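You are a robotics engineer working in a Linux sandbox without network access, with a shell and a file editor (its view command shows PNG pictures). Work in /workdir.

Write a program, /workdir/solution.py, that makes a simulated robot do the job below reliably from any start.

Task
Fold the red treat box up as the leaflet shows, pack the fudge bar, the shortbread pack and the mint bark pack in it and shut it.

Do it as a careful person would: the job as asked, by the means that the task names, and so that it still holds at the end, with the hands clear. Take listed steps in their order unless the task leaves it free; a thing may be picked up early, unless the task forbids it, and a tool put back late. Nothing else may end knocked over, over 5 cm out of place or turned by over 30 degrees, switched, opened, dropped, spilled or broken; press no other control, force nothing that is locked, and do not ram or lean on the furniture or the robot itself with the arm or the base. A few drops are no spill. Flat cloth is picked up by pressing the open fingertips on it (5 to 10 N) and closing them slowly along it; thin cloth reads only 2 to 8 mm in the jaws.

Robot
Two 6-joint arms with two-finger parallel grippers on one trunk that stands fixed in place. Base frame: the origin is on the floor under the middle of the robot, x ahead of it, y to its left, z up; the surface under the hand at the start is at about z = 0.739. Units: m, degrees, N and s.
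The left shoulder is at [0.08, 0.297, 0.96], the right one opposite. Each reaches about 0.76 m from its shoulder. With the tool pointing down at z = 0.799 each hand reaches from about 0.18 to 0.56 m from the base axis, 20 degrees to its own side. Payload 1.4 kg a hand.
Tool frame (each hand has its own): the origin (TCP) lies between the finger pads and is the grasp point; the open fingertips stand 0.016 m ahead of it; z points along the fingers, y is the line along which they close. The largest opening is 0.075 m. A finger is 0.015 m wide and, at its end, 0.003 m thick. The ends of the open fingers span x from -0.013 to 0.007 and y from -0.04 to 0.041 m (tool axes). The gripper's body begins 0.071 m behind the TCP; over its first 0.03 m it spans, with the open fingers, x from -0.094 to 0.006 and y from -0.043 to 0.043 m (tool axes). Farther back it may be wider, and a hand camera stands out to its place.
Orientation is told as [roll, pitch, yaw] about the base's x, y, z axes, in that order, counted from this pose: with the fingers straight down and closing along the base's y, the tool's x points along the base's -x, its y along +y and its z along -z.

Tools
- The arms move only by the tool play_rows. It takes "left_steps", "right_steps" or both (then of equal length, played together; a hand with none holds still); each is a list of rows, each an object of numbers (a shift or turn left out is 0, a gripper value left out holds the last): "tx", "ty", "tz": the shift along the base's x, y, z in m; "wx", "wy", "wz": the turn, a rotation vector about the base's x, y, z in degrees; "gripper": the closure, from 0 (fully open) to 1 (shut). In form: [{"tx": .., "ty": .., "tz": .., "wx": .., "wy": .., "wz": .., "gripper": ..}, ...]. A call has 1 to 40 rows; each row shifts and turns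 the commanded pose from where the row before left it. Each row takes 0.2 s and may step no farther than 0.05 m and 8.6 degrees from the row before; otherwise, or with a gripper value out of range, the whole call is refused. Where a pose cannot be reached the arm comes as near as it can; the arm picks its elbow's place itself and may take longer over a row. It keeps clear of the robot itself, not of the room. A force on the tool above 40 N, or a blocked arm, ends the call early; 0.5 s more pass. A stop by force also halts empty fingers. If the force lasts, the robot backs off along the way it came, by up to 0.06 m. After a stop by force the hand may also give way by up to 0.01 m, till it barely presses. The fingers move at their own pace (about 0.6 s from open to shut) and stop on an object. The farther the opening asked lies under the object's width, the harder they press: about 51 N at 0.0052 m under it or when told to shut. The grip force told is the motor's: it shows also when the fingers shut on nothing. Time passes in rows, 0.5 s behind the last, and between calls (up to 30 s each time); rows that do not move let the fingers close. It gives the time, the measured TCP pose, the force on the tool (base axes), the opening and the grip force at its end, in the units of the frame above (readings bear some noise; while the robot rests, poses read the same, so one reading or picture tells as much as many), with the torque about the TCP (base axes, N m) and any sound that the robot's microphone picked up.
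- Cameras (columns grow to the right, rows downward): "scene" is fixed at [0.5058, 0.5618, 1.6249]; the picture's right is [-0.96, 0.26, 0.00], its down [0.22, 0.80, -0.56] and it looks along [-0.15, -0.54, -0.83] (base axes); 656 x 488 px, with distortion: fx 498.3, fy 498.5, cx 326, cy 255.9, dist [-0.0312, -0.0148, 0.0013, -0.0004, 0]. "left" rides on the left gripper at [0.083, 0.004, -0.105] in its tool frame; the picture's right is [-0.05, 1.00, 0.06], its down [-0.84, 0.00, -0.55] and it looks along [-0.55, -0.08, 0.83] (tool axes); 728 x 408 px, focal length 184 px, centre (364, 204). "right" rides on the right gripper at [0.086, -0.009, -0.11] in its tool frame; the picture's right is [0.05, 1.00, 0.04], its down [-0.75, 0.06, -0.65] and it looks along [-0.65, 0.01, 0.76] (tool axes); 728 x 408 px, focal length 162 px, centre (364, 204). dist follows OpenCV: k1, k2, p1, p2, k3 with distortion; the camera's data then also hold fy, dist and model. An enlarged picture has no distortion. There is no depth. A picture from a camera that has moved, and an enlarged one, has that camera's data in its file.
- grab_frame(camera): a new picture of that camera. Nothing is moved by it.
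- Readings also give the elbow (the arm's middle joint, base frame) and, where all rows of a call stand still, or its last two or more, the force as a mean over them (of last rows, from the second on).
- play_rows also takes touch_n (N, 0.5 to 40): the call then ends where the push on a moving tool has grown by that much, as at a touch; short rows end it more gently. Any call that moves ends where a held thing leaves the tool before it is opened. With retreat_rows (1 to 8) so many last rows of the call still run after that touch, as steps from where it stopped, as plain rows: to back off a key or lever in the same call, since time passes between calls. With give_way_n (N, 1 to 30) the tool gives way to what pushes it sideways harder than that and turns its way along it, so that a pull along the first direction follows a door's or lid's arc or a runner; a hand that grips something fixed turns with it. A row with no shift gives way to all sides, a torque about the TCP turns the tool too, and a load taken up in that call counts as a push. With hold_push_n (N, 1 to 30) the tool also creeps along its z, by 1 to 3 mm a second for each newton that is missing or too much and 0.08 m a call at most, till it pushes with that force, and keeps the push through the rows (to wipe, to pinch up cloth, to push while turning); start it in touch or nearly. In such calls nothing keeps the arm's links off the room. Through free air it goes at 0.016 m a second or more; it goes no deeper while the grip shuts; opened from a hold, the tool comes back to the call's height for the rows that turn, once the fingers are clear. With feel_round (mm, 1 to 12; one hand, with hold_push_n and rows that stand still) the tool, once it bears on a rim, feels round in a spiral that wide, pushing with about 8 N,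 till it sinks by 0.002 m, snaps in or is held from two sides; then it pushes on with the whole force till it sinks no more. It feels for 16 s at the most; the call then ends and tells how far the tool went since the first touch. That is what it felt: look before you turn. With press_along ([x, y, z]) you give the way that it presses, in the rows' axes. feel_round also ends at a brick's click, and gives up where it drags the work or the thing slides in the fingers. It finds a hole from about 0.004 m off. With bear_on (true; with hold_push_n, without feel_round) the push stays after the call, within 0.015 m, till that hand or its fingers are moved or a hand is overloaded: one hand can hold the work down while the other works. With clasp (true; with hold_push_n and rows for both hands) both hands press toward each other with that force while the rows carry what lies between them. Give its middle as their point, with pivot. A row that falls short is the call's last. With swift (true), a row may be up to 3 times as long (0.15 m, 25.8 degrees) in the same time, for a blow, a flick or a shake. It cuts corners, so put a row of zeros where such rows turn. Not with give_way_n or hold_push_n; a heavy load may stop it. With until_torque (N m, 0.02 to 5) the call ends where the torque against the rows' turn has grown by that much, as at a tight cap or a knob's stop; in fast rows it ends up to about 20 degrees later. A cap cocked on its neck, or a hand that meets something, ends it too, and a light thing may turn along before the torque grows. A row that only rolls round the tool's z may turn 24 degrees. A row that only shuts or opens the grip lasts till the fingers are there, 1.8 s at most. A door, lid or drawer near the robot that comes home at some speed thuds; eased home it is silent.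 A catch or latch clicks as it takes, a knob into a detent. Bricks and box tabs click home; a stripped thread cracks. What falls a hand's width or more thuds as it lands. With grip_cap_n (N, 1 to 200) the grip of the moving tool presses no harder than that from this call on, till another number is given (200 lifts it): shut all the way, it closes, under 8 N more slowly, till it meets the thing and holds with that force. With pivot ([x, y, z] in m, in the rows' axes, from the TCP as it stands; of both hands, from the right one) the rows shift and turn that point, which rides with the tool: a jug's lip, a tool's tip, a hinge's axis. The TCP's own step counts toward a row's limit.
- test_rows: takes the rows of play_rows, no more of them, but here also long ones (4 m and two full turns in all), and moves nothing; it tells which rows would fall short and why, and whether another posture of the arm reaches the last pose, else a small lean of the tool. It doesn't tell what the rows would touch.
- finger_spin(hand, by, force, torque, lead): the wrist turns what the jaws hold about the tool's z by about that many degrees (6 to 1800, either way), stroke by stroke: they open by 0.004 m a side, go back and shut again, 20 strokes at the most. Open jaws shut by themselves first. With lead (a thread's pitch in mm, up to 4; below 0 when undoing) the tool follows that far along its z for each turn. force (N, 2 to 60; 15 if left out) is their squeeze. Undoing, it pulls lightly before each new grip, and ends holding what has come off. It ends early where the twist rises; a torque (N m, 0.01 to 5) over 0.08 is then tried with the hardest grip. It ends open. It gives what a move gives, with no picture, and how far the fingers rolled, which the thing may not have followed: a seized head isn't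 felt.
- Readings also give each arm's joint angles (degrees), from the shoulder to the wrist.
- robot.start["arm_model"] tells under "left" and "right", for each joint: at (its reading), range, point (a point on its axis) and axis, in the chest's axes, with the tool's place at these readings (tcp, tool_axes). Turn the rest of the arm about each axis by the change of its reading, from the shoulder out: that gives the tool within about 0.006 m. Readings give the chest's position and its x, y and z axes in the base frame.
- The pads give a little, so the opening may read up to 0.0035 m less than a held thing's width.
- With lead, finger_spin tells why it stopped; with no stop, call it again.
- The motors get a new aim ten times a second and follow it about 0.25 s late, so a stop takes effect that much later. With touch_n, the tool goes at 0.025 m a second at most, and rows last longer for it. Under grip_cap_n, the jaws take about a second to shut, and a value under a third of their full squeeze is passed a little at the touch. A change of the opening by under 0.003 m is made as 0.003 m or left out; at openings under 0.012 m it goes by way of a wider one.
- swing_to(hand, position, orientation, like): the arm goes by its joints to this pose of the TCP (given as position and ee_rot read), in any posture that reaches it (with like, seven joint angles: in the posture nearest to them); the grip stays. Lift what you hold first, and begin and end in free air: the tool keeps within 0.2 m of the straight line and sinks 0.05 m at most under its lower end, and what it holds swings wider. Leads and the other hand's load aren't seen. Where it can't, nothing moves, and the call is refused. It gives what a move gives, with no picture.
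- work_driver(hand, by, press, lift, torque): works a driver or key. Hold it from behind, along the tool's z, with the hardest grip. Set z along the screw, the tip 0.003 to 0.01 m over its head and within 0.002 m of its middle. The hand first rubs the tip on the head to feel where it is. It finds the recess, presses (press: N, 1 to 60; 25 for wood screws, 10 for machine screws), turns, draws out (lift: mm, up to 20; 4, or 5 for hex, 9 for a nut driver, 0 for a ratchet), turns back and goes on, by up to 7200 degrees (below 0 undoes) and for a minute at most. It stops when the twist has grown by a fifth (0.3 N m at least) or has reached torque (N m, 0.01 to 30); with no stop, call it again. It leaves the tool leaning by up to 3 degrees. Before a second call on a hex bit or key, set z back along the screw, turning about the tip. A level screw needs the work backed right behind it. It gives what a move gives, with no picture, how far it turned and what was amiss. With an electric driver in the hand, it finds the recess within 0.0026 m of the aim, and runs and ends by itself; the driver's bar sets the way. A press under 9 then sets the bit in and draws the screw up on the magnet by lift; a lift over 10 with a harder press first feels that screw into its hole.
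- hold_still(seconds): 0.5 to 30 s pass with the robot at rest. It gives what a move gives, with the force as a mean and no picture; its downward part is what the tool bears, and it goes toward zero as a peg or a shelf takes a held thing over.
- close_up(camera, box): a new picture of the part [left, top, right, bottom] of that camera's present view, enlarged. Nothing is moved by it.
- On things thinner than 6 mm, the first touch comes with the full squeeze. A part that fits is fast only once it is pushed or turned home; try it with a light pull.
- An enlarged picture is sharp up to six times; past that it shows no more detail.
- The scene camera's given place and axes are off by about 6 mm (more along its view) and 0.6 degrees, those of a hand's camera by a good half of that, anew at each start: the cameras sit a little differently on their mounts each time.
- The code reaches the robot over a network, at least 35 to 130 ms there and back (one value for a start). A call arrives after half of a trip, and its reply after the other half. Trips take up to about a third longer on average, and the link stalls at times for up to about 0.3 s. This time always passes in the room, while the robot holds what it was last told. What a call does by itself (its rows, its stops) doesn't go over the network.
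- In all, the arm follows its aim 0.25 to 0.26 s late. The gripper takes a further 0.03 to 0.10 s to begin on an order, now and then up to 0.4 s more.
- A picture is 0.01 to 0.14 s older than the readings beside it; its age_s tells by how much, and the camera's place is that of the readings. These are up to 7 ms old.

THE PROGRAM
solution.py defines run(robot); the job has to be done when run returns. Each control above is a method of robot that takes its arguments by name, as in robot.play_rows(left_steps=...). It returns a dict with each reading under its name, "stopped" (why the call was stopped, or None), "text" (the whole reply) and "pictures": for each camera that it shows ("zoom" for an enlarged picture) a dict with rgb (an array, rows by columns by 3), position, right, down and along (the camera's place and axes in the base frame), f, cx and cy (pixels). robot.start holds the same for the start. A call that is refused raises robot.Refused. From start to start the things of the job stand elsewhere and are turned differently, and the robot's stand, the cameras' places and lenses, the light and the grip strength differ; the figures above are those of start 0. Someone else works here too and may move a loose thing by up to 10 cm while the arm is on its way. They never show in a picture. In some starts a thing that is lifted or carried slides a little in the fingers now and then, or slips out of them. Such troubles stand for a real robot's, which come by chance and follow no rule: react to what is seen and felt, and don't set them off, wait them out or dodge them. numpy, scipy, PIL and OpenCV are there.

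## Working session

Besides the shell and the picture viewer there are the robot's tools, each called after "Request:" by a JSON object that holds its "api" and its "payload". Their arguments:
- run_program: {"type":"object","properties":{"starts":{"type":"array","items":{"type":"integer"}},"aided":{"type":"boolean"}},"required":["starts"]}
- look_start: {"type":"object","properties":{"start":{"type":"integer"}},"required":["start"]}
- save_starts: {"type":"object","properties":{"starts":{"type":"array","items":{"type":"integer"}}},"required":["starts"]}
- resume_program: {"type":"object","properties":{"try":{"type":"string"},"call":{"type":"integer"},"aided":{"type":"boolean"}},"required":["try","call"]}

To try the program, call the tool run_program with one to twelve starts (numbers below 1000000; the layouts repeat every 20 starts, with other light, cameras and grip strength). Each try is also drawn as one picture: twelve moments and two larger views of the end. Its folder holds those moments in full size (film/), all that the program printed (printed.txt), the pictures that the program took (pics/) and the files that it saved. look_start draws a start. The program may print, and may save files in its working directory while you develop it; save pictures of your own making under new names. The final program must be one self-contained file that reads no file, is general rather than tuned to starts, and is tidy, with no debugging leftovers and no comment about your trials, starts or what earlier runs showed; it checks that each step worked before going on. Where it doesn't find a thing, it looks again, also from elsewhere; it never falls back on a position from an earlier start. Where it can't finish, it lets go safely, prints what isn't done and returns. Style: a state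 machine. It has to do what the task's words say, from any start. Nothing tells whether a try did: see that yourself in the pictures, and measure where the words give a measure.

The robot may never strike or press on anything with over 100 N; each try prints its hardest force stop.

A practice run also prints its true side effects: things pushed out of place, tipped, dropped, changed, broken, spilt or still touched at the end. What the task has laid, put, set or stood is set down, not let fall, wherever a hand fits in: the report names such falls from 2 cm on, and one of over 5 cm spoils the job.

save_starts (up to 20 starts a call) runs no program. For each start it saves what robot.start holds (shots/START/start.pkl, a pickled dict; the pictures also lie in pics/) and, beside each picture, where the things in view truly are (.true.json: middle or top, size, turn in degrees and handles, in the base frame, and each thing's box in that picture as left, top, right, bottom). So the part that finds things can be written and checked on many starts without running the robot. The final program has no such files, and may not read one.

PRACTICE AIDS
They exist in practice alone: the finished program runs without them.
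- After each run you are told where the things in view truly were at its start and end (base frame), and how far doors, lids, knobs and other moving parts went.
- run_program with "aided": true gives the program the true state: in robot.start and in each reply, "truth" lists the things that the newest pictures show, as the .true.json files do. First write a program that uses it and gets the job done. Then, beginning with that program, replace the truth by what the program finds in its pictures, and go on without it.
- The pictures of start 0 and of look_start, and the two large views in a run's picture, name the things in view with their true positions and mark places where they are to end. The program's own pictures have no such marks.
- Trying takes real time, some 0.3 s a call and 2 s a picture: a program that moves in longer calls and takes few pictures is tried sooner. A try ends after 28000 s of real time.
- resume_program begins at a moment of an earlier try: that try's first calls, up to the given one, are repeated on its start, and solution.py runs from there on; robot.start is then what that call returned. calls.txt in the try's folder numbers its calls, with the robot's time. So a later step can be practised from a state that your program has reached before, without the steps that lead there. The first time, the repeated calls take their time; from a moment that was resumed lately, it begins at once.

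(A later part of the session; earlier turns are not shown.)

```bash
cd /workdir; wc -l src/*; cat src/e_plan.py
```

```text
   160 src/a_kin.py
   151 src/b_box.py
   134 src/c_arm.py
   135 src/d_rig.py
   288 src/e_plan.py
   317 src/f_eye.py
   168 src/g_room.py
   218 src/h_bench.py
   880 src/i_steps.py
   222 src/j_job.py
  2673 total


# ---- Planning ----

def build_hand():
    """The hand as spheres in the fingertip frame (mm): centre, radius and which jaw moves it."""
    spheres = []
    for height, count in ((1, 2), (10, 2), (20, 3), (32, 4), (45, 4), (58, 4), (74, 5)):
        radius = np.interp(height, [0, 27, 66], [1.2, 3, 11.5])
        heel = np.interp(height, [0, 50, 72], [-5, -50, -92])
        for x in np.linspace(7 - radius, heel + radius, count):
            spheres += [(x, jaw * radius, -height, radius, jaw) for jaw in (-1, 1)]
    spheres += [(x, y, -102, 17, 0) for x in (-8, -44, -80) for y in (-42, -14, 14, 42)]
    spheres += [(-44, 0, -145, 32, 0), (20, 0, -135, 10, 0), (55, 0, -135, 10, 0), (92, 0, -132, 18, 0)]
    return np.array(spheres)


HAND_SPHERES = build_hand()
PACK_HALF = np.array([0.052, 0.021, 0.0105])
PACK_SPINE = np.linspace([-0.04, 0, 0], [0.04, 0, 0], 5)


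class Block(NamedTuple):
    """A cuboid that the arms keep clear of."""
    pose: np.ndarray
    half: np.ndarray


def panel_blocks(box, angles, leave_out=()):
    blocks = []
    for name, T in panel_poses(angles).items():
        if name not in leave_out:
            low, high = np.min(PANELS[name][3], axis=0), np.max(PANELS[name][3], axis=0)
            blocks.append(Block(box @ T @ pose(None, np.r_[low + high, 0] * MM / 2), np.r_[high - low, 3] * MM / 2))
    return blocks


class Scene(NamedTuple):
    """What the arms work on and keep clear of, as it is or as it will be."""
    box: np.ndarray
    angles: dict
    packs: dict
    room: 'Room'

    def after(self, angles):
        return self._replace(angles={**self.angles, **angles})

    def without(self, pack):
        return self._replace(packs={name: T for name, T in self.packs.items() if name != pack})

    def card_clearance(self, spheres, leave_out=()):
        table = Block(self.box @ pose(None, [0, 0, -0.1 - HALF_CARD * MM]), np.array([2, 2, 0.1]))
        return block_clearance(*spheres, panel_blocks(self.box, self.angles, leave_out) + [table])

    def pack_clearance(self, spheres):
        return block_clearance(*spheres, [Block(T, PACK_HALF) for T in self.packs.values()])

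    def supports(self, points):
        """Whether the table is under points that are given in the box frame, in mm."""
        return self.room.inset(apply(self.box, np.asarray(points) * MM)).min() > 0.012


def hand_spheres(opening, bare=0.0):
    hand = HAND_SPHERES[-HAND_SPHERES[:, 2] >= bare]
    return hand[:, :3] * MM + np.outer(hand[:, 4], [0, opening / 2, 0]), hand[:, 3] * MM


def arm_spheres(arm, q, opening, bare=0.0, tip=None):
    """Centres and radii of spheres that cover hand, wrist and forearm, but for `bare` mm of the fingers."""
    local, radii = hand_spheres(opening, bare)
    tip = arm.tip_pose(q) if tip is None else tip
    ends = limb_ends(arm.chain, q)
    limbs = np.concatenate([ends[..., 5:7, 0, :], ends[..., 3:9, 1, :][..., [0, 2, 4], :],
                            np.linspace(ends[..., 8, 0, :], ends[..., 8, 1, :], 5, axis=-2)], axis=-2)
    true_from_read = tip @ pose(None, [0, 0, -TIP]) @ inverse(arm.chain.forward(q))
    return (np.concatenate([apply(tip, local), apply(true_from_read, limbs)], axis=-2),
            np.r_[radii, np.full(limbs.shape[-2], 0.038)])


def block_clearance(centres, radii, blocks):
    least = np.full(centres.shape[:-2], 1.0)
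    for block in blocks:
        beyond = np.abs((centres - block.pose[:3, 3]) @ block.pose[:3, :3]) - block.half
        distance = np.sqrt((np.maximum(beyond, 0) ** 2).sum(axis=-1))
        least = np.minimum(least, (distance - radii).min(axis=-1))
    return least


def attitudes(tilts, yaw_step=15):
    """Attitudes of the hand: leaning by the given angles to all sides, and turned about its own axis."""
    result = []
    for tilt in tilts:
        for way in range(0, 360 if tilt else 1, 30):
            lean = turn([cos(way), sin(way), 0], tilt)
            result += list(lean @ spin(2, np.radians(np.arange(0, 360, yaw_step))) @ TOOL_DOWN)
    return np.array(result)


ANY_WAY = attitudes((0, 12, 24, 36, 44))


def across(closing, leans, pointing=-UP):
    """Attitudes whose jaws close along a line, either way round, leaning about that line by the given angles."""
    return np.array([np.c_[np.cross(y, pointing), y, pointing] @ turn([0, 1, 0], lean)
                     for y in (unit(closing), -unit(closing)) for lean in leans])


def overhang(R, direction):
    """By how many degrees the leading edge of the shut fingers leans toward a level direction."""
    edges = R @ np.array([(x, y, -27) for x in (-24, 0) for y in (-3.7, 3.7)]).T
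    return np.degrees(np.arctan2(np.asarray(direction) @ edges, UP @ edges)).max(axis=-1)


class Key(NamedTuple):
    """A moment of a stroke, in the box frame and in mm.

    at: where the fingertip is; that is the middle between the two, unless `other` gives the direction
    from the working finger to the other one. turned: the hand's turn from its chosen attitude.
    angles: the creases that differ at this moment from what they are before the stroke."""
    at: tuple
    opening: float = 0.0
    force: tuple = (0, 0, 0)
    turned: np.ndarray = np.eye(3)
    other: tuple = (0, 0, 0)
    angles: dict = {}
    speed: float = 0.06
    squeeze: float = 0.0
    contact: tuple = (0, 0, 0)

    def stop(self, box, attitude):
        R = self.turned @ attitude
        contact = (self.contact - np.sign(R[..., 1] @ self.other)[..., None] * [0, self.opening / 2, 0]) * MM
        place = np.asarray(self.at) * MM - (R @ contact[..., None])[..., 0]
        force = np.broadcast_to(box[:3, :3] @ self.force, contact.shape)
        return Stop(box @ pose(R, place), max(self.opening - self.squeeze, 0) * MM,
                    np.concatenate([force, contact], -1), self.speed)


class Role(NamedTuple):
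    """One way for a hand to do its part: its keys, the attitudes to choose from and what each costs.

    touches: the panels that the last `depth` mm of the fingers may meet. stroke: what the keys stem from."""
    keys: list
    attitudes: np.ndarray
    cost: np.ndarray = 0.0
    touches: tuple = ()
    depth: float = 50.0
    stroke: object = None


class Part(NamedTuple):
    """A role as given to a hand."""
    hand: str
    attitude: np.ndarray
    role: Role
    merit: float
    limbs: np.ndarray


def shortfall(margin, enough):
    """Cost of a margin: none where it is enough, and growing steeply as it goes to zero."""
    return np.where(margin > 0, 10 * np.maximum(1 - margin / enough, 0) ** 2, np.inf)


class Planner:
    """Chooses hands and attitudes for strokes, shunning those that have just failed, and finds free ways."""

    def __init__(self, arms):
        self.arms = arms
        self.random = np.random.default_rng(0)
        self.shunned = []
        self.why = []  # DEV

    def parts(self, scene, hand, role, states=({},), keep=40):
        """The best attitudes for a role; states are further crease angles to keep clear of at its last key."""
        arm = self.arms[hand]
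        R, cost = role.attitudes, np.broadcast_to(role.cost, len(role.attitudes))
        cost = cost + sum(0.5 + 2 * np.isclose(R, part.attitude, atol=0.07).all(axis=(1, 2))
                          for part in self.shunned if part.hand == hand)
        margins, limbs = np.ones((len(R), 5)), np.zeros((len(R), 0, 2, len(LIMBS), 2, 3))
        for key in role.keys:
            stop = key.stop(scene.box, R)
            q, room = arm.joints_for(stop.pose)
            both = np.stack([q, q + arm.strain(q, stop.push)], axis=1)
            room = np.minimum(room, np.minimum(both - arm.chain.low, arm.chain.high - both).min(axis=(1, 2)))
            ends = limb_ends(arm.chain, both)
            limbs = np.concatenate([limbs, ends[:, None]], axis=1)
            whole, lower, upper = (arm_spheres(arm, q, key.opening * MM, bare, stop.pose)
                                   for bare in (0, 15, role.depth))
            card = np.ones(len(R))
            for angles in states if key is role.keys[-1] else [{}]:
                then = scene.after({**key.angles, **angles})
                card = np.min([card, then.card_clearance(lower, role.touches),
                               then.card_clearance(upper, set(PANELS) - set(role.touches))], axis=0)
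            margins = np.minimum(margins, np.c_[room - 0.035, trunk_clearance(ends).min(axis=1) - 0.004, card - 0.002,
                                                scene.pack_clearance(whole) - 0.002,
                                                scene.room.clearance(whole) - 0.003])
            fit = (margins > 0).all(axis=1)
            if not fit.any():
                self.why.append((hand, I(key.at), I((margins > 0).sum(0)), I(margins[np.argmax((margins * [0.15, 1, 1, 1, 1]).min(1))] * [57, 1e3, 1e3, 1e3, 1e3])))  # DEV
                return []
            R, cost, margins, limbs = R[fit], cost[fit], margins[fit], limbs[fit]
        cost = cost + shortfall(margins, np.array([0.15, 0.02, 0.01, 0.01, 0.025])).sum(axis=1)
        order = list(np.argsort(cost))
        return [Part(hand, R[i], role, -cost[i], limbs[i]) for i in order[:keep // 2] + order[keep // 2:4 * keep:7]]

    def solo(self, scene, roles):
        """The best hand and attitude for one of the roles, which come in the order of preference."""
        best = None
        for role in roles:
            if best and best.merit > -np.min(role.cost) - 0.3:
                break
            for part in self.parts(scene, 'left', role, keep=2) + self.parts(scene, 'right', role, keep=2):
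                if best is None or part.merit > best.merit:
                    best = part
        if best is None:
            raise Trouble('no hand can reach it')
        return [best]

    def duet(self, scene, works, helps, together=False):
        """A part for each hand. The helper waits at its last key, unless both pass their keys together."""
        best, pair = -np.inf, None
        states = [{} if together else key.angles for role in works[:1] for key in role.keys]
        states = [s for i, s in enumerate(states) if s not in states[:i]]
        for worker, helper in (HANDS, HANDS[::-1]):
            working = [part for role in works for part in self.parts(scene, worker, role)]
            helping = [part for role in helps if working for part in self.parts(scene, helper, role, states)]
            self.why.append((worker, len(working), len(helping)))  # DEV
            if not helping:
                continue
            merits = np.array([part.merit for part in helping])
            others = np.array([part.limbs if together else part.limbs[-1:] for part in helping])
            for work in sorted(working, key=lambda part: -part.merit):
                hopeful = np.flatnonzero(work.merit + merits > best)
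                if not len(hopeful):
                    break
                apart = np.ones(len(hopeful))
                for n in reversed(range(len(work.limbs))):
                    apart = np.minimum(apart, arms_clearance(others[hopeful, n * together], work.limbs[n]).min(axis=1))
                    hopeful, apart = hopeful[apart > 0.012], apart[apart > 0.012]
                merit = work.merit + merits[hopeful] - shortfall(apart - 0.012, 0.03)
                if len(merit) and merit.max() > best:
                    best, other = merit.max(), helping[hopeful[merit.argmax()]]
                    pair = [work._replace(merit=best - other.merit), other]
        if pair is None:
            raise Trouble('the hands cannot both reach their places')
        return pair

    def clearances(self, scene, hand, q, opening, load=None):
        """How far joint angles keep an arm, and a load (points in its fingertip frame), from each kind of thing."""
        arm, other = self.arms[hand], self.arms[OTHER[hand]]
        ends = limb_ends(arm.chain, q)
        centres, radii = spheres = arm_spheres(arm, q, opening)
        if load is not None:
            spheres = (np.concatenate([centres, apply(arm.tip_pose(q), load)], axis=-2),
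                       np.r_[radii, [0.012] * len(load)])
        margins = [scene.card_clearance(spheres), scene.pack_clearance(spheres), scene.room.clearance(spheres) - 0.01,
                   trunk_clearance(ends) - 0.002]
        for held in (other.aim, other.chain.solve(other.commanded)[0]):
            margins.append(arms_clearance(ends, limb_ends(other.chain, held)) - 0.012)
        return np.stack(margins, axis=-1)

    def route(self, scene, hand, goal, opening, load=None):
        """Joint angles to pass on a free way to the goal."""
        arm = self.arms[hand]
        ends = np.array([arm.aim, goal])
        at_ends = self.clearances(scene, hand, ends, opening, load) - 0.004
        if at_ends[1].min() < -0.014:
            raise Trouble(f'there is no room for the {hand} hand')
        routes = ends[None]
        for spread in (0.15, 0.3, 0.5, 0.7, 0.7, 0.7, 0.7):
            routes = routes[np.argsort(np.abs(np.diff(routes, axis=1)).sum(axis=(1, 2)))]
            for samples, kept in ((3, 40), (8, 8), (32, 1)):
                ways = np.linspace(routes[:, :-1], routes[:, 1:], samples, axis=2)
                from_ends = np.linalg.norm(ways[..., None, :] - ends, axis=-1)
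                wanted = np.minimum((at_ends + 0.03 * from_ends[..., None]).min(axis=-2), 0.02)
                free = (self.clearances(scene, hand, ways, opening, load) >= wanted).all(axis=(1, 2, 3))
                routes = routes[free][:kept]
            if len(routes):
                return routes[0, 1:]
            shares = np.sort(self.random.uniform(-0.2, 1.2, (150, 2, 1)).clip(0, 1), axis=1)
            noise = self.random.normal(0, spread, (150, 1, 6)) + self.random.normal(0, spread / 2, (150, 2, 6))
            raised = self.random.uniform(0, 2 * spread, (150, 1, 1)) * np.array([0, -0.6, -0.4, 0.6, 0, 0])
            vias = ends[0] + shares * (goal - ends[0]) + noise * self.random.uniform(0, 1, (150, 1, 1)) + raised
            inset = np.array([0.1, 0.1, 0.1, 0.1, 0.35, 0.1])
            vias = np.clip(vias, arm.chain.low + inset + [0, 0, 0.5, 0, 0, 0], arm.chain.high - inset)
            routes = np.concatenate([np.tile(ends[:1], (150, 1, 1)), vias, np.tile(ends[1:], (150, 1, 1))], axis=1)
        raise Trouble(f'the {hand} hand has no free way')
```

```bash
cd /workdir; sed -n 335,420p runs/105_start79/out.txt | cut -c1-220
```

```text
look 581 sl 0.94 (368 -43 -1) flap~38/42 be-~96/90 0s
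ACT 581 t1041 Fold:flap L(-22 277 2)z(0 0 -100)x(-100 0 0)-0
do 586 L(-23 313 6) e(-1 -2 -1) F(-2 0 -2)
do 587 L(-24 313 0) e(-2 -2 -1) F(2 0 23)
do 588 L(-24 307 0) e(-2 -4 -1) F(-2 -1 23) o61/3 flap=49
do 589 L(-25 295 16) e(-3 0 1) F(-2 6 24) o43/0 flap=105
do 590 L(-25 294 15) e(-3 0 2) F(-3 8 26) o38/0 flap=113
do 591 L(-21 317 64) e(2 -1 -4) F(0 0 -3) flap=59
look 593 sl 0.96 (368 -43 -1) flap~60/59 0s
MARK 593 Lift:_
ACT 593 t1062 Lift:_ L(82 252 133)z(0 0 -100)x(0 100 0)0 R(0 -52 2)z(0 0 -100)x(-100 0 0)-0
look 599 sr 0.94 (368 -43 -1) 0s
do 600 R(-6 -52 0) e(-6 0 -2) F(2 0 21)
look 604 sl 0.93 (368 -43 -1) 0s
do 607 L(81 269 22) e(-1 -1 0) F(-7 3 2) o31/0
do 608 L(81 269 22) e(-2 -1 0) F(-6 2 2) o3/17 wing+=90
do 609 L(81 150 159) e(-1 0 -5) F(-10 8 -5) o3/16 lid=5
do 610 L(81 250 77) e(-1 -2 2) F(-1 -1 4) o3/15
do 611 L(84 253 122) e(1 0 -4) F(0 -1 -3) o32/0 lid=-1
do 612 R(-1 -50 72) e(-1 2 -3) F(-1 1 -3)
look 616 sl 0.83 (369 -43 -1) back~14/15 flap~66/59* be-~95/90 0s
MARK 616 Stand:_
ACT 616 t1107 Stand:_ L(0 310 65)z(0 0 -100)x(-100 0 0)-0 R(0 -52 2)z(0 21 -98)x(-100 0 0)-9
look 622 sr 0.94 (368 -42 -1) 0s
do 623 R(-4 -53 1) e(-4 -1 -1) F(1 0 21) back=15
PRINT Setback in act: the left hand has no free way.
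look 633 sl 0.91 (370 -50 -1) back~10/16? lid~5/-2?* flap~63/59 1s
look 637 sl 0.95 (370 -50 -1) back~14/16 lid~0/-2 flap~63/59* be-~95/90 1s
ACT 637 t1145 Stand:_ L(0 310 65)z(0 0 -100)x(-100 0 0)-3 R(40 -52 2)z(10 18 -98)x(-99 1 -10)-11
look 643 sr 0.91 (369 -50 -1) 0s
do 644 R(33 -51 0) e(-7 1 -2) F(1 -1 21) B(375 -49 -1)
PRINT Setback in act: the left hand has no free way.
look 654 sl 0.92 (371 -56 0) back~9/15? lid~5/-2?* 0s
look 658 sl 0.95 (371 -56 0) back~11/15 lid~4/-2* 1s
look 662 sl 0.94 (371 -57 0) back~12/15 lid~3/-2 1s
ACT 662 t1184 Stand:_ L(0 310 65)z(0 0 -100)x(-100 0 0)-5 R(40 -52 2)z(0 41 -91)x(0 -91 -41)-11
look 668 sr 0.93 (370 -56 0) 0s
do 669 R(36 -54 2) e(-4 -2 0) F(-1 -2 23) B(375 -55 0)
PRINT Setback in act: the left hand has no free way.
look 679 sl 0.95 (371 -56 0) back~9/15? lid~5/-2?* 0s
look 683 sl 0.94 (371 -56 0) back~11/15 lid~3/-2 flap~64/59 1s
why [('right', '(-40 -52 2)', '(153 144 0 153 153)', '(41 26 -6 270 289)'), ('left', 1, 3), ('right', '(0 325 19)', '(0 3 6 6 2)', '(-258 19 21 62 -46)'), ('right', 0, 0)]
RE 4s
ACT 683 t1219 Stand:_ L(0 310 65)z(0 0 -100)x(-100 0 0)-8 R(0 -52 2)z(0 21 -98)x(-100 0 0)-13
look 689 sr 0.94 (370 -56 0) 0s
do 690 R(-5 -52 0) e(-5 0 -2) F(0 -2 21)
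PRINT Setback in act: the left hand has no free way.
look 700 sl 0.91 (372 -64 0) back~9/15? lid~5/-2?* 0s
look 704 sl 0.96 (372 -64 0) back~12/15 lid~1/-2 1s
ACT 704 t1256 Stand:_ L(0 310 65)z(0 0 -100)x(-100 0 0)-10 R(40 -52 2)z(10 18 -98)x(-99 1 -10)-14
look 710 sr 0.91 (372 -63 0) 0s
do 711 R(34 -51 0) e(-6 1 -2) F(-2 -1 22) B(377 -62 0)
PRINT Setback in act: the left hand has no free way.
look 721 sl 0.92 (373 -68 0) back~9/15? lid~6/-2? 0s
ACT 721 t1282 Stand:_ L(0 310 65)z(0 0 -100)x(-100 0 0)-13 R(40 -52 2)z(0 41 -91)x(0 -91 -41)-15
look 727 sr 0.95 (373 -67 0) back~10/15 0s
do 728 R(35 -54 2) e(-5 -2 0) F(2 -1 23) B(378 -67 0)
PRINT Setback in act: the left hand has no free way.
look 738 sl 0.93 (373 -68 0) back~9/15? lid~6/-2? 0s
ACT 738 t1309 Stand:_ L(0 310 65)z(0 0 -100)x(-100 0 0)-15 R(0 -52 2)z(0 21 -98)x(-100 0 0)-16
look 744 sr 0.93 (373 -68 0) back~10/15 0s
do 745 R(-6 -52 0) e(-6 0 -2) F(1 -1 21)
PRINT Setback in act: the left hand has no free way.
look 755 sl 0.91 (375 -75 0) back~9/15? lid~5/-2? 0s
ACT 755 t1331 Stand:_ L(0 310 65)z(26 0 -97)x(-97 0 -26)-12 R(40 -52 2)z(10 18 -98)x(-99 1 -10)-18
look 761 sr 0.91 (374 -75 0) back~11/15 0s
do 762 R(34 -53 0) e(-6 -1 -2) F(-2 -1 21) B(380 -74 0)
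look 766 sl 0.90 (375 -75 0) lid~5/-2 flap~63/59 0s
do 768 L(-2 21 185) e(-2 -2 -1) F(-6 7 -2) lid=28
do 769 L(0 310 63) e(0 0 -2) F(-5 -4 2) lid=8
do 770 R(39 -52 73) e(-1 0 -2) F(-2 0 -4)
look 774 sl 0.92 (375 -75 0) back~38/37 lid~7/8 flap~63/59 1s
MARK 774 Pack:fb
ACT 774 t1372 Pack:fb L(0 58 92)z(33 9 -94)x(-91 -25 -34)-3
pack 778 fb 0.80 (480 466 15) err (-10 -2 1) true (493 472 15)
why [('left', '(103 542 75)', '(7 20 20 20 0)', '(39 257 84 182 -17)'), ('right', '(103 542 75)', '(0 20 20 20 0)', '(-268 61 72 182 -26)')]
RE SetAside:fb 0s
MARK 778 SetAside:fb
ACT 778 t1377 SetAside:fb L(76 449 92)z(28 20 -94)x(-76 -55 -34)-10
pack 782 fb 1.15 (484 468 15) err (-6 -1 0) true (493 472 15)
do 785 L(91 541 4) e(-1 1 0) F(-1 0 -1) o72/0 back=37
do 786 L(91 541 4) e(-1 1 0) F(1 0 1) o40/5
do 787 L(88 537 72) e(-4 -3 -7) F(-1 0 -5) o40/5
do 792 L(78 450 17) e(-1 0 0) F(-7 -1 1) o40/5
do 793 L(73 449 5) e(-5 0 -2) F(0 1 2) o40/4
do 794 L(73 449 5) e(-5 0 -2) F(-3 0 3) o47/0
```

```bash
cd /workdir; cat src/h_bench.py; cat src/j_job.py
```

```text
# ---- The bench ----

def polar(arm, radius, azimuth, height):
    """Points round an arm's shoulder axis; the azimuth grows toward the arm's own side."""
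    angle = np.radians(azimuth) * arm.chain.side
    x, y = arm.chain.root[0] + radius * np.cos(angle), arm.chain.root[1] + radius * np.sin(angle)
    return np.stack(np.broadcast_arrays(x, y, height), axis=-1)


class Bench:
    """The robot at its table: what is known of the things, and the moves and looks that all steps share."""

    def __init__(self, robot):
        self.robot = robot
        self.rig = Rig(robot)
        self.arms = self.rig.arms
        self.planner = Planner(self.arms)
        self.tracker = Tracker(self.arms, 0.74)
        self.overview = View(robot.start['pictures']['scene'])
        self.room = Room(self.level, 0.17)
        self.packs = {}
        self.stowed = []
        self.parked = set()
        self.carried = {}

    @property
    def level(self):
        return self.tracker.box[2, 3] - HALF_CARD * MM

    @property
    def scene(self):
        return Scene(self.tracker.box, self.tracker.angles, self.packs, self.room)

    def shoot(self, camera, points=None):
        """A new picture; of the scene camera, an enlarged one of the given points."""
        if camera in self.arms:
            reply = self.robot.grab_frame(camera=camera)
        else:
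            low, high = np.zeros(2), self.overview.size
            if points is not None:
                pixels = self.overview.project(points)
                half = min((np.ptp(pixels, axis=0) / high).max() / 2 + 0.04, 0.5) * high
                middle = np.clip((pixels.min(axis=0) + pixels.max(axis=0)) / 2, half, high - half)
                low, high = middle - half, middle + half
            reply = self.robot.close_up(camera=camera, box=[round(float(edge)) for edge in (*low, *high)])
        return Sight(camera, reply['pictures'][camera if camera in self.arms else 'zoom'], self.tracker)

    def look(self, hands, doubts=(), whole=False, **options):
        """Fits the box to new pictures from the scene camera and from the given hands."""
        sights = [self.shoot('scene', None if whole else rim_points(self.tracker.frames()))]
        sights += [self.shoot(hand) for hand in hands]
        return self.tracker.observe(sights, doubts, **options), sights

    def inspect(self, hand, doubts=()):
        """Looks at the box, from other places if need be, till its place and the first doubt are settled."""
        wanted = doubts[0] if doubts else ()
        for attempt in range(4):
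            if attempt:
                rim = rim_points(self.tracker.frames())
                self.travel(hand, self.viewpoint(hand, np.r_[rim[::40], rim[moved_by(wanted)][::4]]))
            fit, _ = self.look([hand], doubts, whole=attempt > 1, lost=attempt > 2)
            if fit and all(fit.shows(crease) for crease in wanted):
                return
        raise Trouble('the box cannot be made out')

    def survey(self):
        """Finds the blank, the packs and what else is on the table, and gauges both arms on the blank."""
        sights = [Sight(camera, picture, self.tracker) for camera, picture in self.robot.start['pictures'].items()]
        known = self.tracker.observe(sights, lost=True)
        kept = sights if known else []
        hands = sorted(HANDS, key=lambda hand: -self.arms[hand].reading[1, 3] * self.arms[hand].chain.side)
        for azimuth, radius, roll in ((62, 0.32, -50), (25, 0.36, 40), (-8, 0.36, 70), (-20, 0.36, -60)):
            for hand in hands:
                self.travel(hand, self.lookout(hand, azimuth, radius, roll), 0.0)
            fit, sights = self.look(HANDS, whole=True, lost=not known, drift=0.0005)
            if fit:
                known, kept = fit, kept + sights
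        if not known:
            raise Trouble('the blank is nowhere to be seen')
        kept = [sight for sight in kept if sight.adapted]
        for name in PACK_HUES:
            self.note_pack(name, kept, apply(self.tracker.box, [0, 0.075, 0]), 0.66, 0.004)
        self.room = map_room(kept, self.scene)
        self.kept = kept  # DEV
        for hand in HANDS:
            self.park(OTHER[hand])
            for _ in range(6):
                self.travel(hand, self.viewpoint(hand, rim_points(self.tracker.frames())[::20], gauging=True))
                self.look([hand], drift=0.0005)

    def note_pack(self, name, sights, near, reach, cell=0.002):
        place, match = find_pack(name, sights, np.r_[near[:2], self.level], reach, cell)
        self.match = match  # DEV
        found = match > (0.3 if math.dist(place[:2, 3], near[:2]) < 0.03 else 0.5)
        if found:
            self.packs[name] = place
        return found

    def spot_pack(self, name, hand, near, reach=0.14):
        """Looks for a pack near a place, from where the hand is."""
        ground = plane_grid(np.r_[near[:2], self.level], 10, 0.018).reshape(-1, 3)
        sights = [self.shoot('scene', ground), self.shoot(hand)]
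        for sight in sights:
            pixels = sight.project(ground)
            plain = sight.evidence(pixels) < -0.5
            if plain.sum() > 20:
                sight.table = commonest(sample(sight.rgb, pixels)[plain].astype(float))
        return self.note_pack(name, sights, near, reach)

    def seek_pack(self, name):
        """Looks for a pack all over the table."""
        self.packs.pop(name, None)
        for azimuth, roll in ((45, -40), (5, 40), (62, 30), (-20, -60)):
            for hand in HANDS:
                with suppress(Trouble):
                    self.travel(hand, self.lookout(hand, azimuth, 0.35, roll))
            _, sights = self.look(HANDS, whole=True)
            if self.note_pack(name, sights, apply(self.tracker.box, [0, 0.075, 0]), 0.75, 0.004):
                self.room = self.room.without(self.packs[name])
                return
        raise Trouble(f'the {name} is nowhere to be seen')

    def viewpoint(self, hand, points, gauging=False):
        """Joint angles from which a hand's camera sees the points; for gauging, where the arm is least known."""
        arm, random, count = self.arms[hand], self.planner.random, 5000
        low, high = [0.22, -85, self.level + 0.07], [0.58, 50, self.level + 0.22]
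        places = polar(arm, *random.uniform(low, high, (count, 3)).T)
        remote = KDTree(rim_points(self.tracker.frames())[:, :2]).query(places[:, :2])[0]
        tips = pose(random.choice(ANY_WAY, count), places)[remote < places[:, 2] - self.level]
        q, room = arm.joints_for(tips)
        q, cameras = q[room > 0.12], tips[room > 0.12] @ pose(None, [0, 0, -TIP]) @ arm.mount
        x, y, z = np.moveaxis(apply(inverse(cameras), points), -1, 0)
        ways = points - cameras[:, None, :3, 3]
        seen = (np.abs(x) < 1.6 * z) & (y > -z) & (y < 0.3 * z) & ~behind_trunk(cameras[:, None, :3, 3], ways)
        worth = (seen * np.minimum(0.25 / np.linalg.norm(ways, axis=-1), 1) ** (1 if gauging else 2)).mean(axis=1)
        q = q[np.argsort(-worth)[:len(q) // 3 if gauging else 60]]
        q = q[self.planner.clearances(self.scene, hand, q, arm.jaws).min(axis=-1) > 0.03]
        if not len(q):
            raise Trouble(f'the {hand} hand has nowhere to look from')
        return q[self.tracker.tip_spread(hand, q).argmax() if gauging else random.integers(min(len(q), 10))]

    def lookout(self, hand, azimuth, radius=0.32, roll=0):
        """Joint angles that hold a hand above all that stands on the table."""
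        arm = self.arms[hand]
        side = arm.chain.side
        attitude = turn(UP, azimuth * side) @ turn([0, 1, 0], -15) @ turn(UP, roll * side) @ TOOL_DOWN
        q = arm.joints_for(pose(attitude, polar(arm, radius, azimuth, self.level + 0.3)))[0]
        return np.clip(q, arm.chain.low + 0.06, arm.chain.high - 0.06)

    def travel(self, hand, q, opening=None):
        opening = self.arms[hand].jaws if opening is None else opening
        self.parked.discard(hand)
        self.rig.swing(hand, self.planner.route(self.scene, hand, q, opening), opening)

    def park(self, hand):
        """Takes a hand up and aside, to where it hides least of the box from the scene camera."""
        if hand not in self.parked:
            arm, origin = self.arms[hand], self.overview.pose[:3, 3]
            rays = unit(rim_points(self.tracker.frames())[::8] - origin)
            places = np.array([self.lookout(hand, azimuth, radius)
                               for azimuth in (48, 32, 64, 80) for radius in (0.3, 0.22)])
            hidden = [blocked(origin, rays, *body_spheres(arm, q, arm.jaws)).sum() // 5 for q in places]
            tight = np.maximum(0.04 - self.planner.clearances(self.scene, hand, places, arm.jaws).min(axis=-1), 0)
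            self.travel(hand, places[np.argmin(hidden + tight / MM)])
            self.parked.add(hand)

    def reach(self, part):
        stop = part.role.keys[0].stop(self.tracker.box, part.attitude)
        q, room = self.arms[part.hand].joints_for(stop.pose)
        if room < 0:
            raise Trouble(f'the {part.hand} hand cannot reach its place')
        self.travel(part.hand, q, stop.opening)

    def approach(self, part):
        """Takes a hand to its first key, and makes sure from there that the box still lies as planned."""
        self.reach(part)
        before = self.tracker.box
        fit, _ = self.look([part.hand])
        if not fit:
            self.inspect(part.hand)
        moved = gap(before, self.tracker.box)
        if np.linalg.norm(moved[:3]) + 0.2 * abs(moved[5]) > 0.02:
            raise Trouble('the box has been moved')
        if not fit:
            self.reach(part)

    def do(self, part, *keys, settle=0, **options):
        self.rig.move({part.hand: [key.stop(self.tracker.box, part.attitude) for key in keys]}, **options)
        self.rig.settle(part.hand, tries=settle)

    def do_together(self, *pairs, **options):
        self.rig.move({part.hand: [key.stop(self.tracker.box, part.attitude)] for part, key in pairs}, **options)

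    def let_go(self, hand):
        """Ends a hand's push, opens its jaws and draws it back; a gentle grip stays gentle till they are open."""
        arm = self.arms[hand]
        T, opening = arm.tip_pose(arm.aim), min(max(arm.opening + 0.008, 0.03), FULL_OPENING)
        with suppress(Trouble):
            self.rig.move({hand: [Stop(T, arm.jaws), Stop(T, opening)]})
        arm.jaws = opening
        with suppress(Trouble):
            self.rig.move({hand: [Stop(T, opening)]}, grip_cap_n=200, rest=1)
        with suppress(Trouble):
            self.rig.move({hand: [Stop(T @ pose(None, [0, 0, -0.06]), opening)]})

    def withdraw(self, hand):
        """Frees a hand from whatever it was at; a pack that it still holds goes back to where it lay."""
        arm, origin = self.arms[hand], self.carried.pop(hand, None)
        if origin is not None and arm.opening > 0.015:
            over = [pose(None, UP * (self.level + 0.1 - T[2, 3])) @ T for T in (arm.tip_pose(), origin)]
            with suppress(Trouble):
                self.rig.move({hand: [Stop(over[0], 0.0)]})
                self.travel(hand, arm.joints_for(over[1])[0], 0.0)
                self.rig.move({hand: [Stop(pose(None, UP * 0.004) @ origin, 0.0, speed=0.04)]})
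        if hand not in self.parked:
            self.let_go(hand)


# ---- The job ----

def raised_sides(scene, angle=55):
    return [name for name in ('side+', 'side-') if scene.angles[name] > angle]


def mover(scene):
    """The kind of step by which the box can be moved, if any."""
    return Drag if raised_sides(scene) else Shove if raised_sides(scene, 15) else None


def footprint(scene):
    """Points of the card that are low enough to meet a pack."""
    frames = panel_frames(scene.box, scene.angles)
    middles = [apply(T, np.r_[np.mean(panel[3], axis=0), 0] * MM) for T, panel in zip(frames, PANELS.values())]
    points = np.r_[rim_points(frames)[::3], middles]
    return points[points[:, 2] < scene.box[2, 3] + 0.03]


def pack_gap(places, tree):
    """How far a pack, or each of a stack of them, lies from the points in a tree."""
    return tree.query(apply(places, PACK_SPINE)[..., :2])[0].min(axis=-1) - PACK_HALF[1]


def rehearse(steps, scene):
    """How many of the steps can be done in a row, how well, and the points where card and hands come low."""
    count, merit, low = 0, 0.0, []
    with suppress(Trouble):
        for step in steps:
            for part in step.plan(scene):
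                merit += part.merit
                low += [apply(key.stop(scene.box, part.attitude).pose, hand_spheres(key.opening * MM)[0])
                        for key in part.role.keys]
            count, scene = count + 1, scene.after(step.outcome)
    low = np.reshape(low, (-1, 3))
    return count, merit, low[low[:, 2] < scene.box[2, 3] + 0.04]


def best_place(box):
    """Between the two arms, with the lid to the side that it is nearer to."""
    facing = 0 if abs(heading(box)) < 90 else 180
    return pose(turn(UP, facing), [0.395, -0.035 * cos(facing), box[2, 3]])


def working_places(scene):
    """Places that the box might be moved to, the likeliest first."""
    if mover(scene) is not Drag:
        return [scene.box @ pose(None, [side_of(name) * way, 0, 0])
                for name in raised_sides(scene, 15) for way in (0.09, 0.06)]
    best = best_place(scene.box)
    offsets = np.array(list(itertools.product(range(-2, 5), range(-7, 8), range(-3, 4)))) * [0.013, 0.025, 6]
    goals = pose(spin(2, np.radians(heading(best) + offsets[:, 2])), offsets * [1, 1, 0] + best[:3, 3])
    pressed = np.array([(0, -100, 0), (0, 285, 0), (66, 0, 0), (-66, 0, 0)]) * MM
    overhangs = np.maximum(0.02 - scene.room.inset(apply(goals, pressed)), 0).max(axis=1)
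    return goals[np.argsort(np.linalg.norm(np.c_[offsets, overhangs] / [0.025, 0.06, 10, 0.015], axis=1))]


def open_places(scene):
    """The working places to which the way is free, each with the ground that is swept to get there."""
    least = min(0.015, scene.room.clearance((footprint(scene), 0)) - 0.005)
    for goal in working_places(scene):
        swept = np.concatenate([apply(blend(scene.box, goal, s) @ inverse(scene.box), footprint(scene))
                                for s in np.linspace(0, 1, 12)])
        on_table = scene._replace(box=goal).supports([(40, 0, 0), (-40, 0, 0), (0, 110, 0)])
        if on_table and scene.room.clearance((swept, 0)) > least:
            yield goal, swept


def rearrangement(bench, steps):
    """Steps that take the box to where most of the given ones can be done, and packs out of their way."""
    scene, options = bench.scene._replace(packs={}), []
    for goal, swept in itertools.chain([(scene.box, footprint(scene))], open_places(scene)):
        drags = [] if goal is scene.box else [mover(scene)(bench, goal)]
        dragged, effort, _ = rehearse(drags, scene)
        if dragged == len(drags):
            count, merit, low = rehearse(steps, scene._replace(box=goal))
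            needed = np.r_[swept, low]
            asides = [SetAside(bench, name, needed)
                      for name, T in bench.packs.items() if pack_gap(T, KDTree(needed[:, :2])) < 0.015]
            lopsided = max(abs(goal[1, 3] - best_place(goal)[1, 3]) - 0.03, 0)
            options.append((count, merit + effort - 3 * len(drags) - 2 * len(asides) - 150 * lopsided, asides + drags))
            counts = [option[0] for option in options]
            if counts.count(len(steps)) >= 4 or sum(counts) + len(counts) > 300:
                break
    rearrangement.debug = [(o[0], round(o[1]), len(o[2])) for o in options]  # DEV
    return max(options, key=lambda option: option[:2])[2]


def leaflet(bench):
    """The steps in the leaflet's order; of the two sides, the one that is easier to reach comes first."""
    signs = (('+', 1), ('-', -1))
    sides = [Fold(bench, 'fold a side wall up', 'side' + mark, crease=(86.5 * sign, 0, 90 - 90 * sign),
                  length=49, shifts=(0, 28, -28, 55, -55), goal=94, enough=88, tilt=35) for mark, sign in signs]
    sides.sort(key=lambda step: rehearse([step], bench.scene._replace(packs={}))[:2], reverse=True)
    return [*sides,
            *(Ear(bench, 'fold a front ear in', 'front ear' + mark) for mark, _ in signs),
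            Fold(bench, 'ease the inner wall off the table', 'inner', crease=(0, -144, -90),
                 length=50, shifts=(0, 20, -20), goal=90, enough=8, tilt=26),
            Front(bench),
            *(Ear(bench, 'fold a back ear in', 'back ear' + mark) for mark, _ in signs),
            *(Fold(bench, 'fold a lid wing up', 'wing' + mark, crease=(82.2 * sign, 240, 90 - 90 * sign),
                   length=40.6, shifts=(0, 22, -22), goal=100, enough=90) for mark, sign in signs),
            Fold(bench, 'fold the lid flap up', 'flap', crease=(0, 313.8, 90),
                 length=40.2, shifts=(0, 22, -22), goal=58, enough=52),
            Lift(bench), Stand(bench), *(Pack(bench, name) for name in PACK_HUES), Shut(bench), Nudge(bench)]


class Job:
    """The state machine. Each state is a method that returns the next state, or None at the end."""
    MOST_SETBACKS = 40

    def __init__(self, robot):
        self.bench = Bench(robot)
        self.agenda = None
        self.parts = []
        self.weighed = {None}

    def newly_movable(self):
        return mover(self.bench.scene) not in self.weighed

    def survey(self):
        self.bench.survey()
        self.agenda = leaflet(self.bench)
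        return self.choose

    def choose(self):
        if not self.agenda:
            return self.leave
        step = self.agenda[0]
        if step.done():
            return self.advance
        return self.give_up if step.tried >= step.tries or step.troubles >= 8 else self.plan

    def advance(self):
        self.agenda.pop(0).finish()
        self.bench.planner.shunned, self.parts = [], []
        return self.rearrange if self.agenda and self.newly_movable() else self.choose

    def give_up(self):
        return self.advance if self.agenda[0].optional else self.leave

    def plan(self):
        step = self.agenda[0]
        step.prepare()
        try:
            self.parts = step.plan(self.bench.scene)
        except Trouble as trouble:
            if step.remedies >= 3:
                print(f'Cannot {step.title}: {trouble}.')
                return self.give_up
            return self.rearrange
        awkward = sum(part.merit for part in self.parts) < -18
        return self.rearrange if awkward and (self.newly_movable() or not step.remedies) else self.act

    def rearrange(self):
        step = self.agenda[0]
        step.remedies += 1
        self.weighed.add(mover(self.bench.scene))
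        self.agenda[:0] = step.remedy(self.agenda)
        return self.choose

    def act(self):
        for hand in HANDS:
            if [part.hand for part in self.parts] != [hand]:
                self.bench.park(hand)
        try:
            self.agenda[0].act(*self.parts)
        except Outdated:
            self.agenda[0].troubles += 1
            return self.choose
        return self.check

    def check(self):
        doubts = self.agenda[0].doubts()
        for helper in self.parts[1:]:
            self.bench.park(helper.hand)
        if doubts is not None:
            self.bench.inspect(self.parts[0].hand, doubts)
        if not self.agenda[0].advanced():
            self.bench.planner.shunned += self.parts
        return self.choose

    def recover(self):
        if self.agenda is None:
            return self.leave
        self.agenda[0].troubles += 1
        for part in self.parts:
            self.bench.withdraw(part.hand)
        return self.check if self.parts and self.agenda[0].troubles < 8 else self.choose

    def leave(self):
        for hand in HANDS:
            with suppress(Trouble):
                self.bench.withdraw(hand)
                self.bench.park(hand)

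    def run(self):
        state, setbacks = self.survey, 0
        while state:
            try:
                state = state()
            except Exception as trouble:
                print(f'Setback: {trouble}.')
                if state == self.leave:
                    break
                setbacks += 1
                state = self.recover if setbacks < self.MOST_SETBACKS else self.leave
        self.report()

    def report(self):
        if self.agenda is None:
            print('Not done: the whole job.')
        elif self.agenda:
            print(f'Not done: {"; ".join(step.title for step in self.agenda)}.')
        else:
            print('The box is folded, packed and shut.')


def run(robot):
    Job(robot).run()
```

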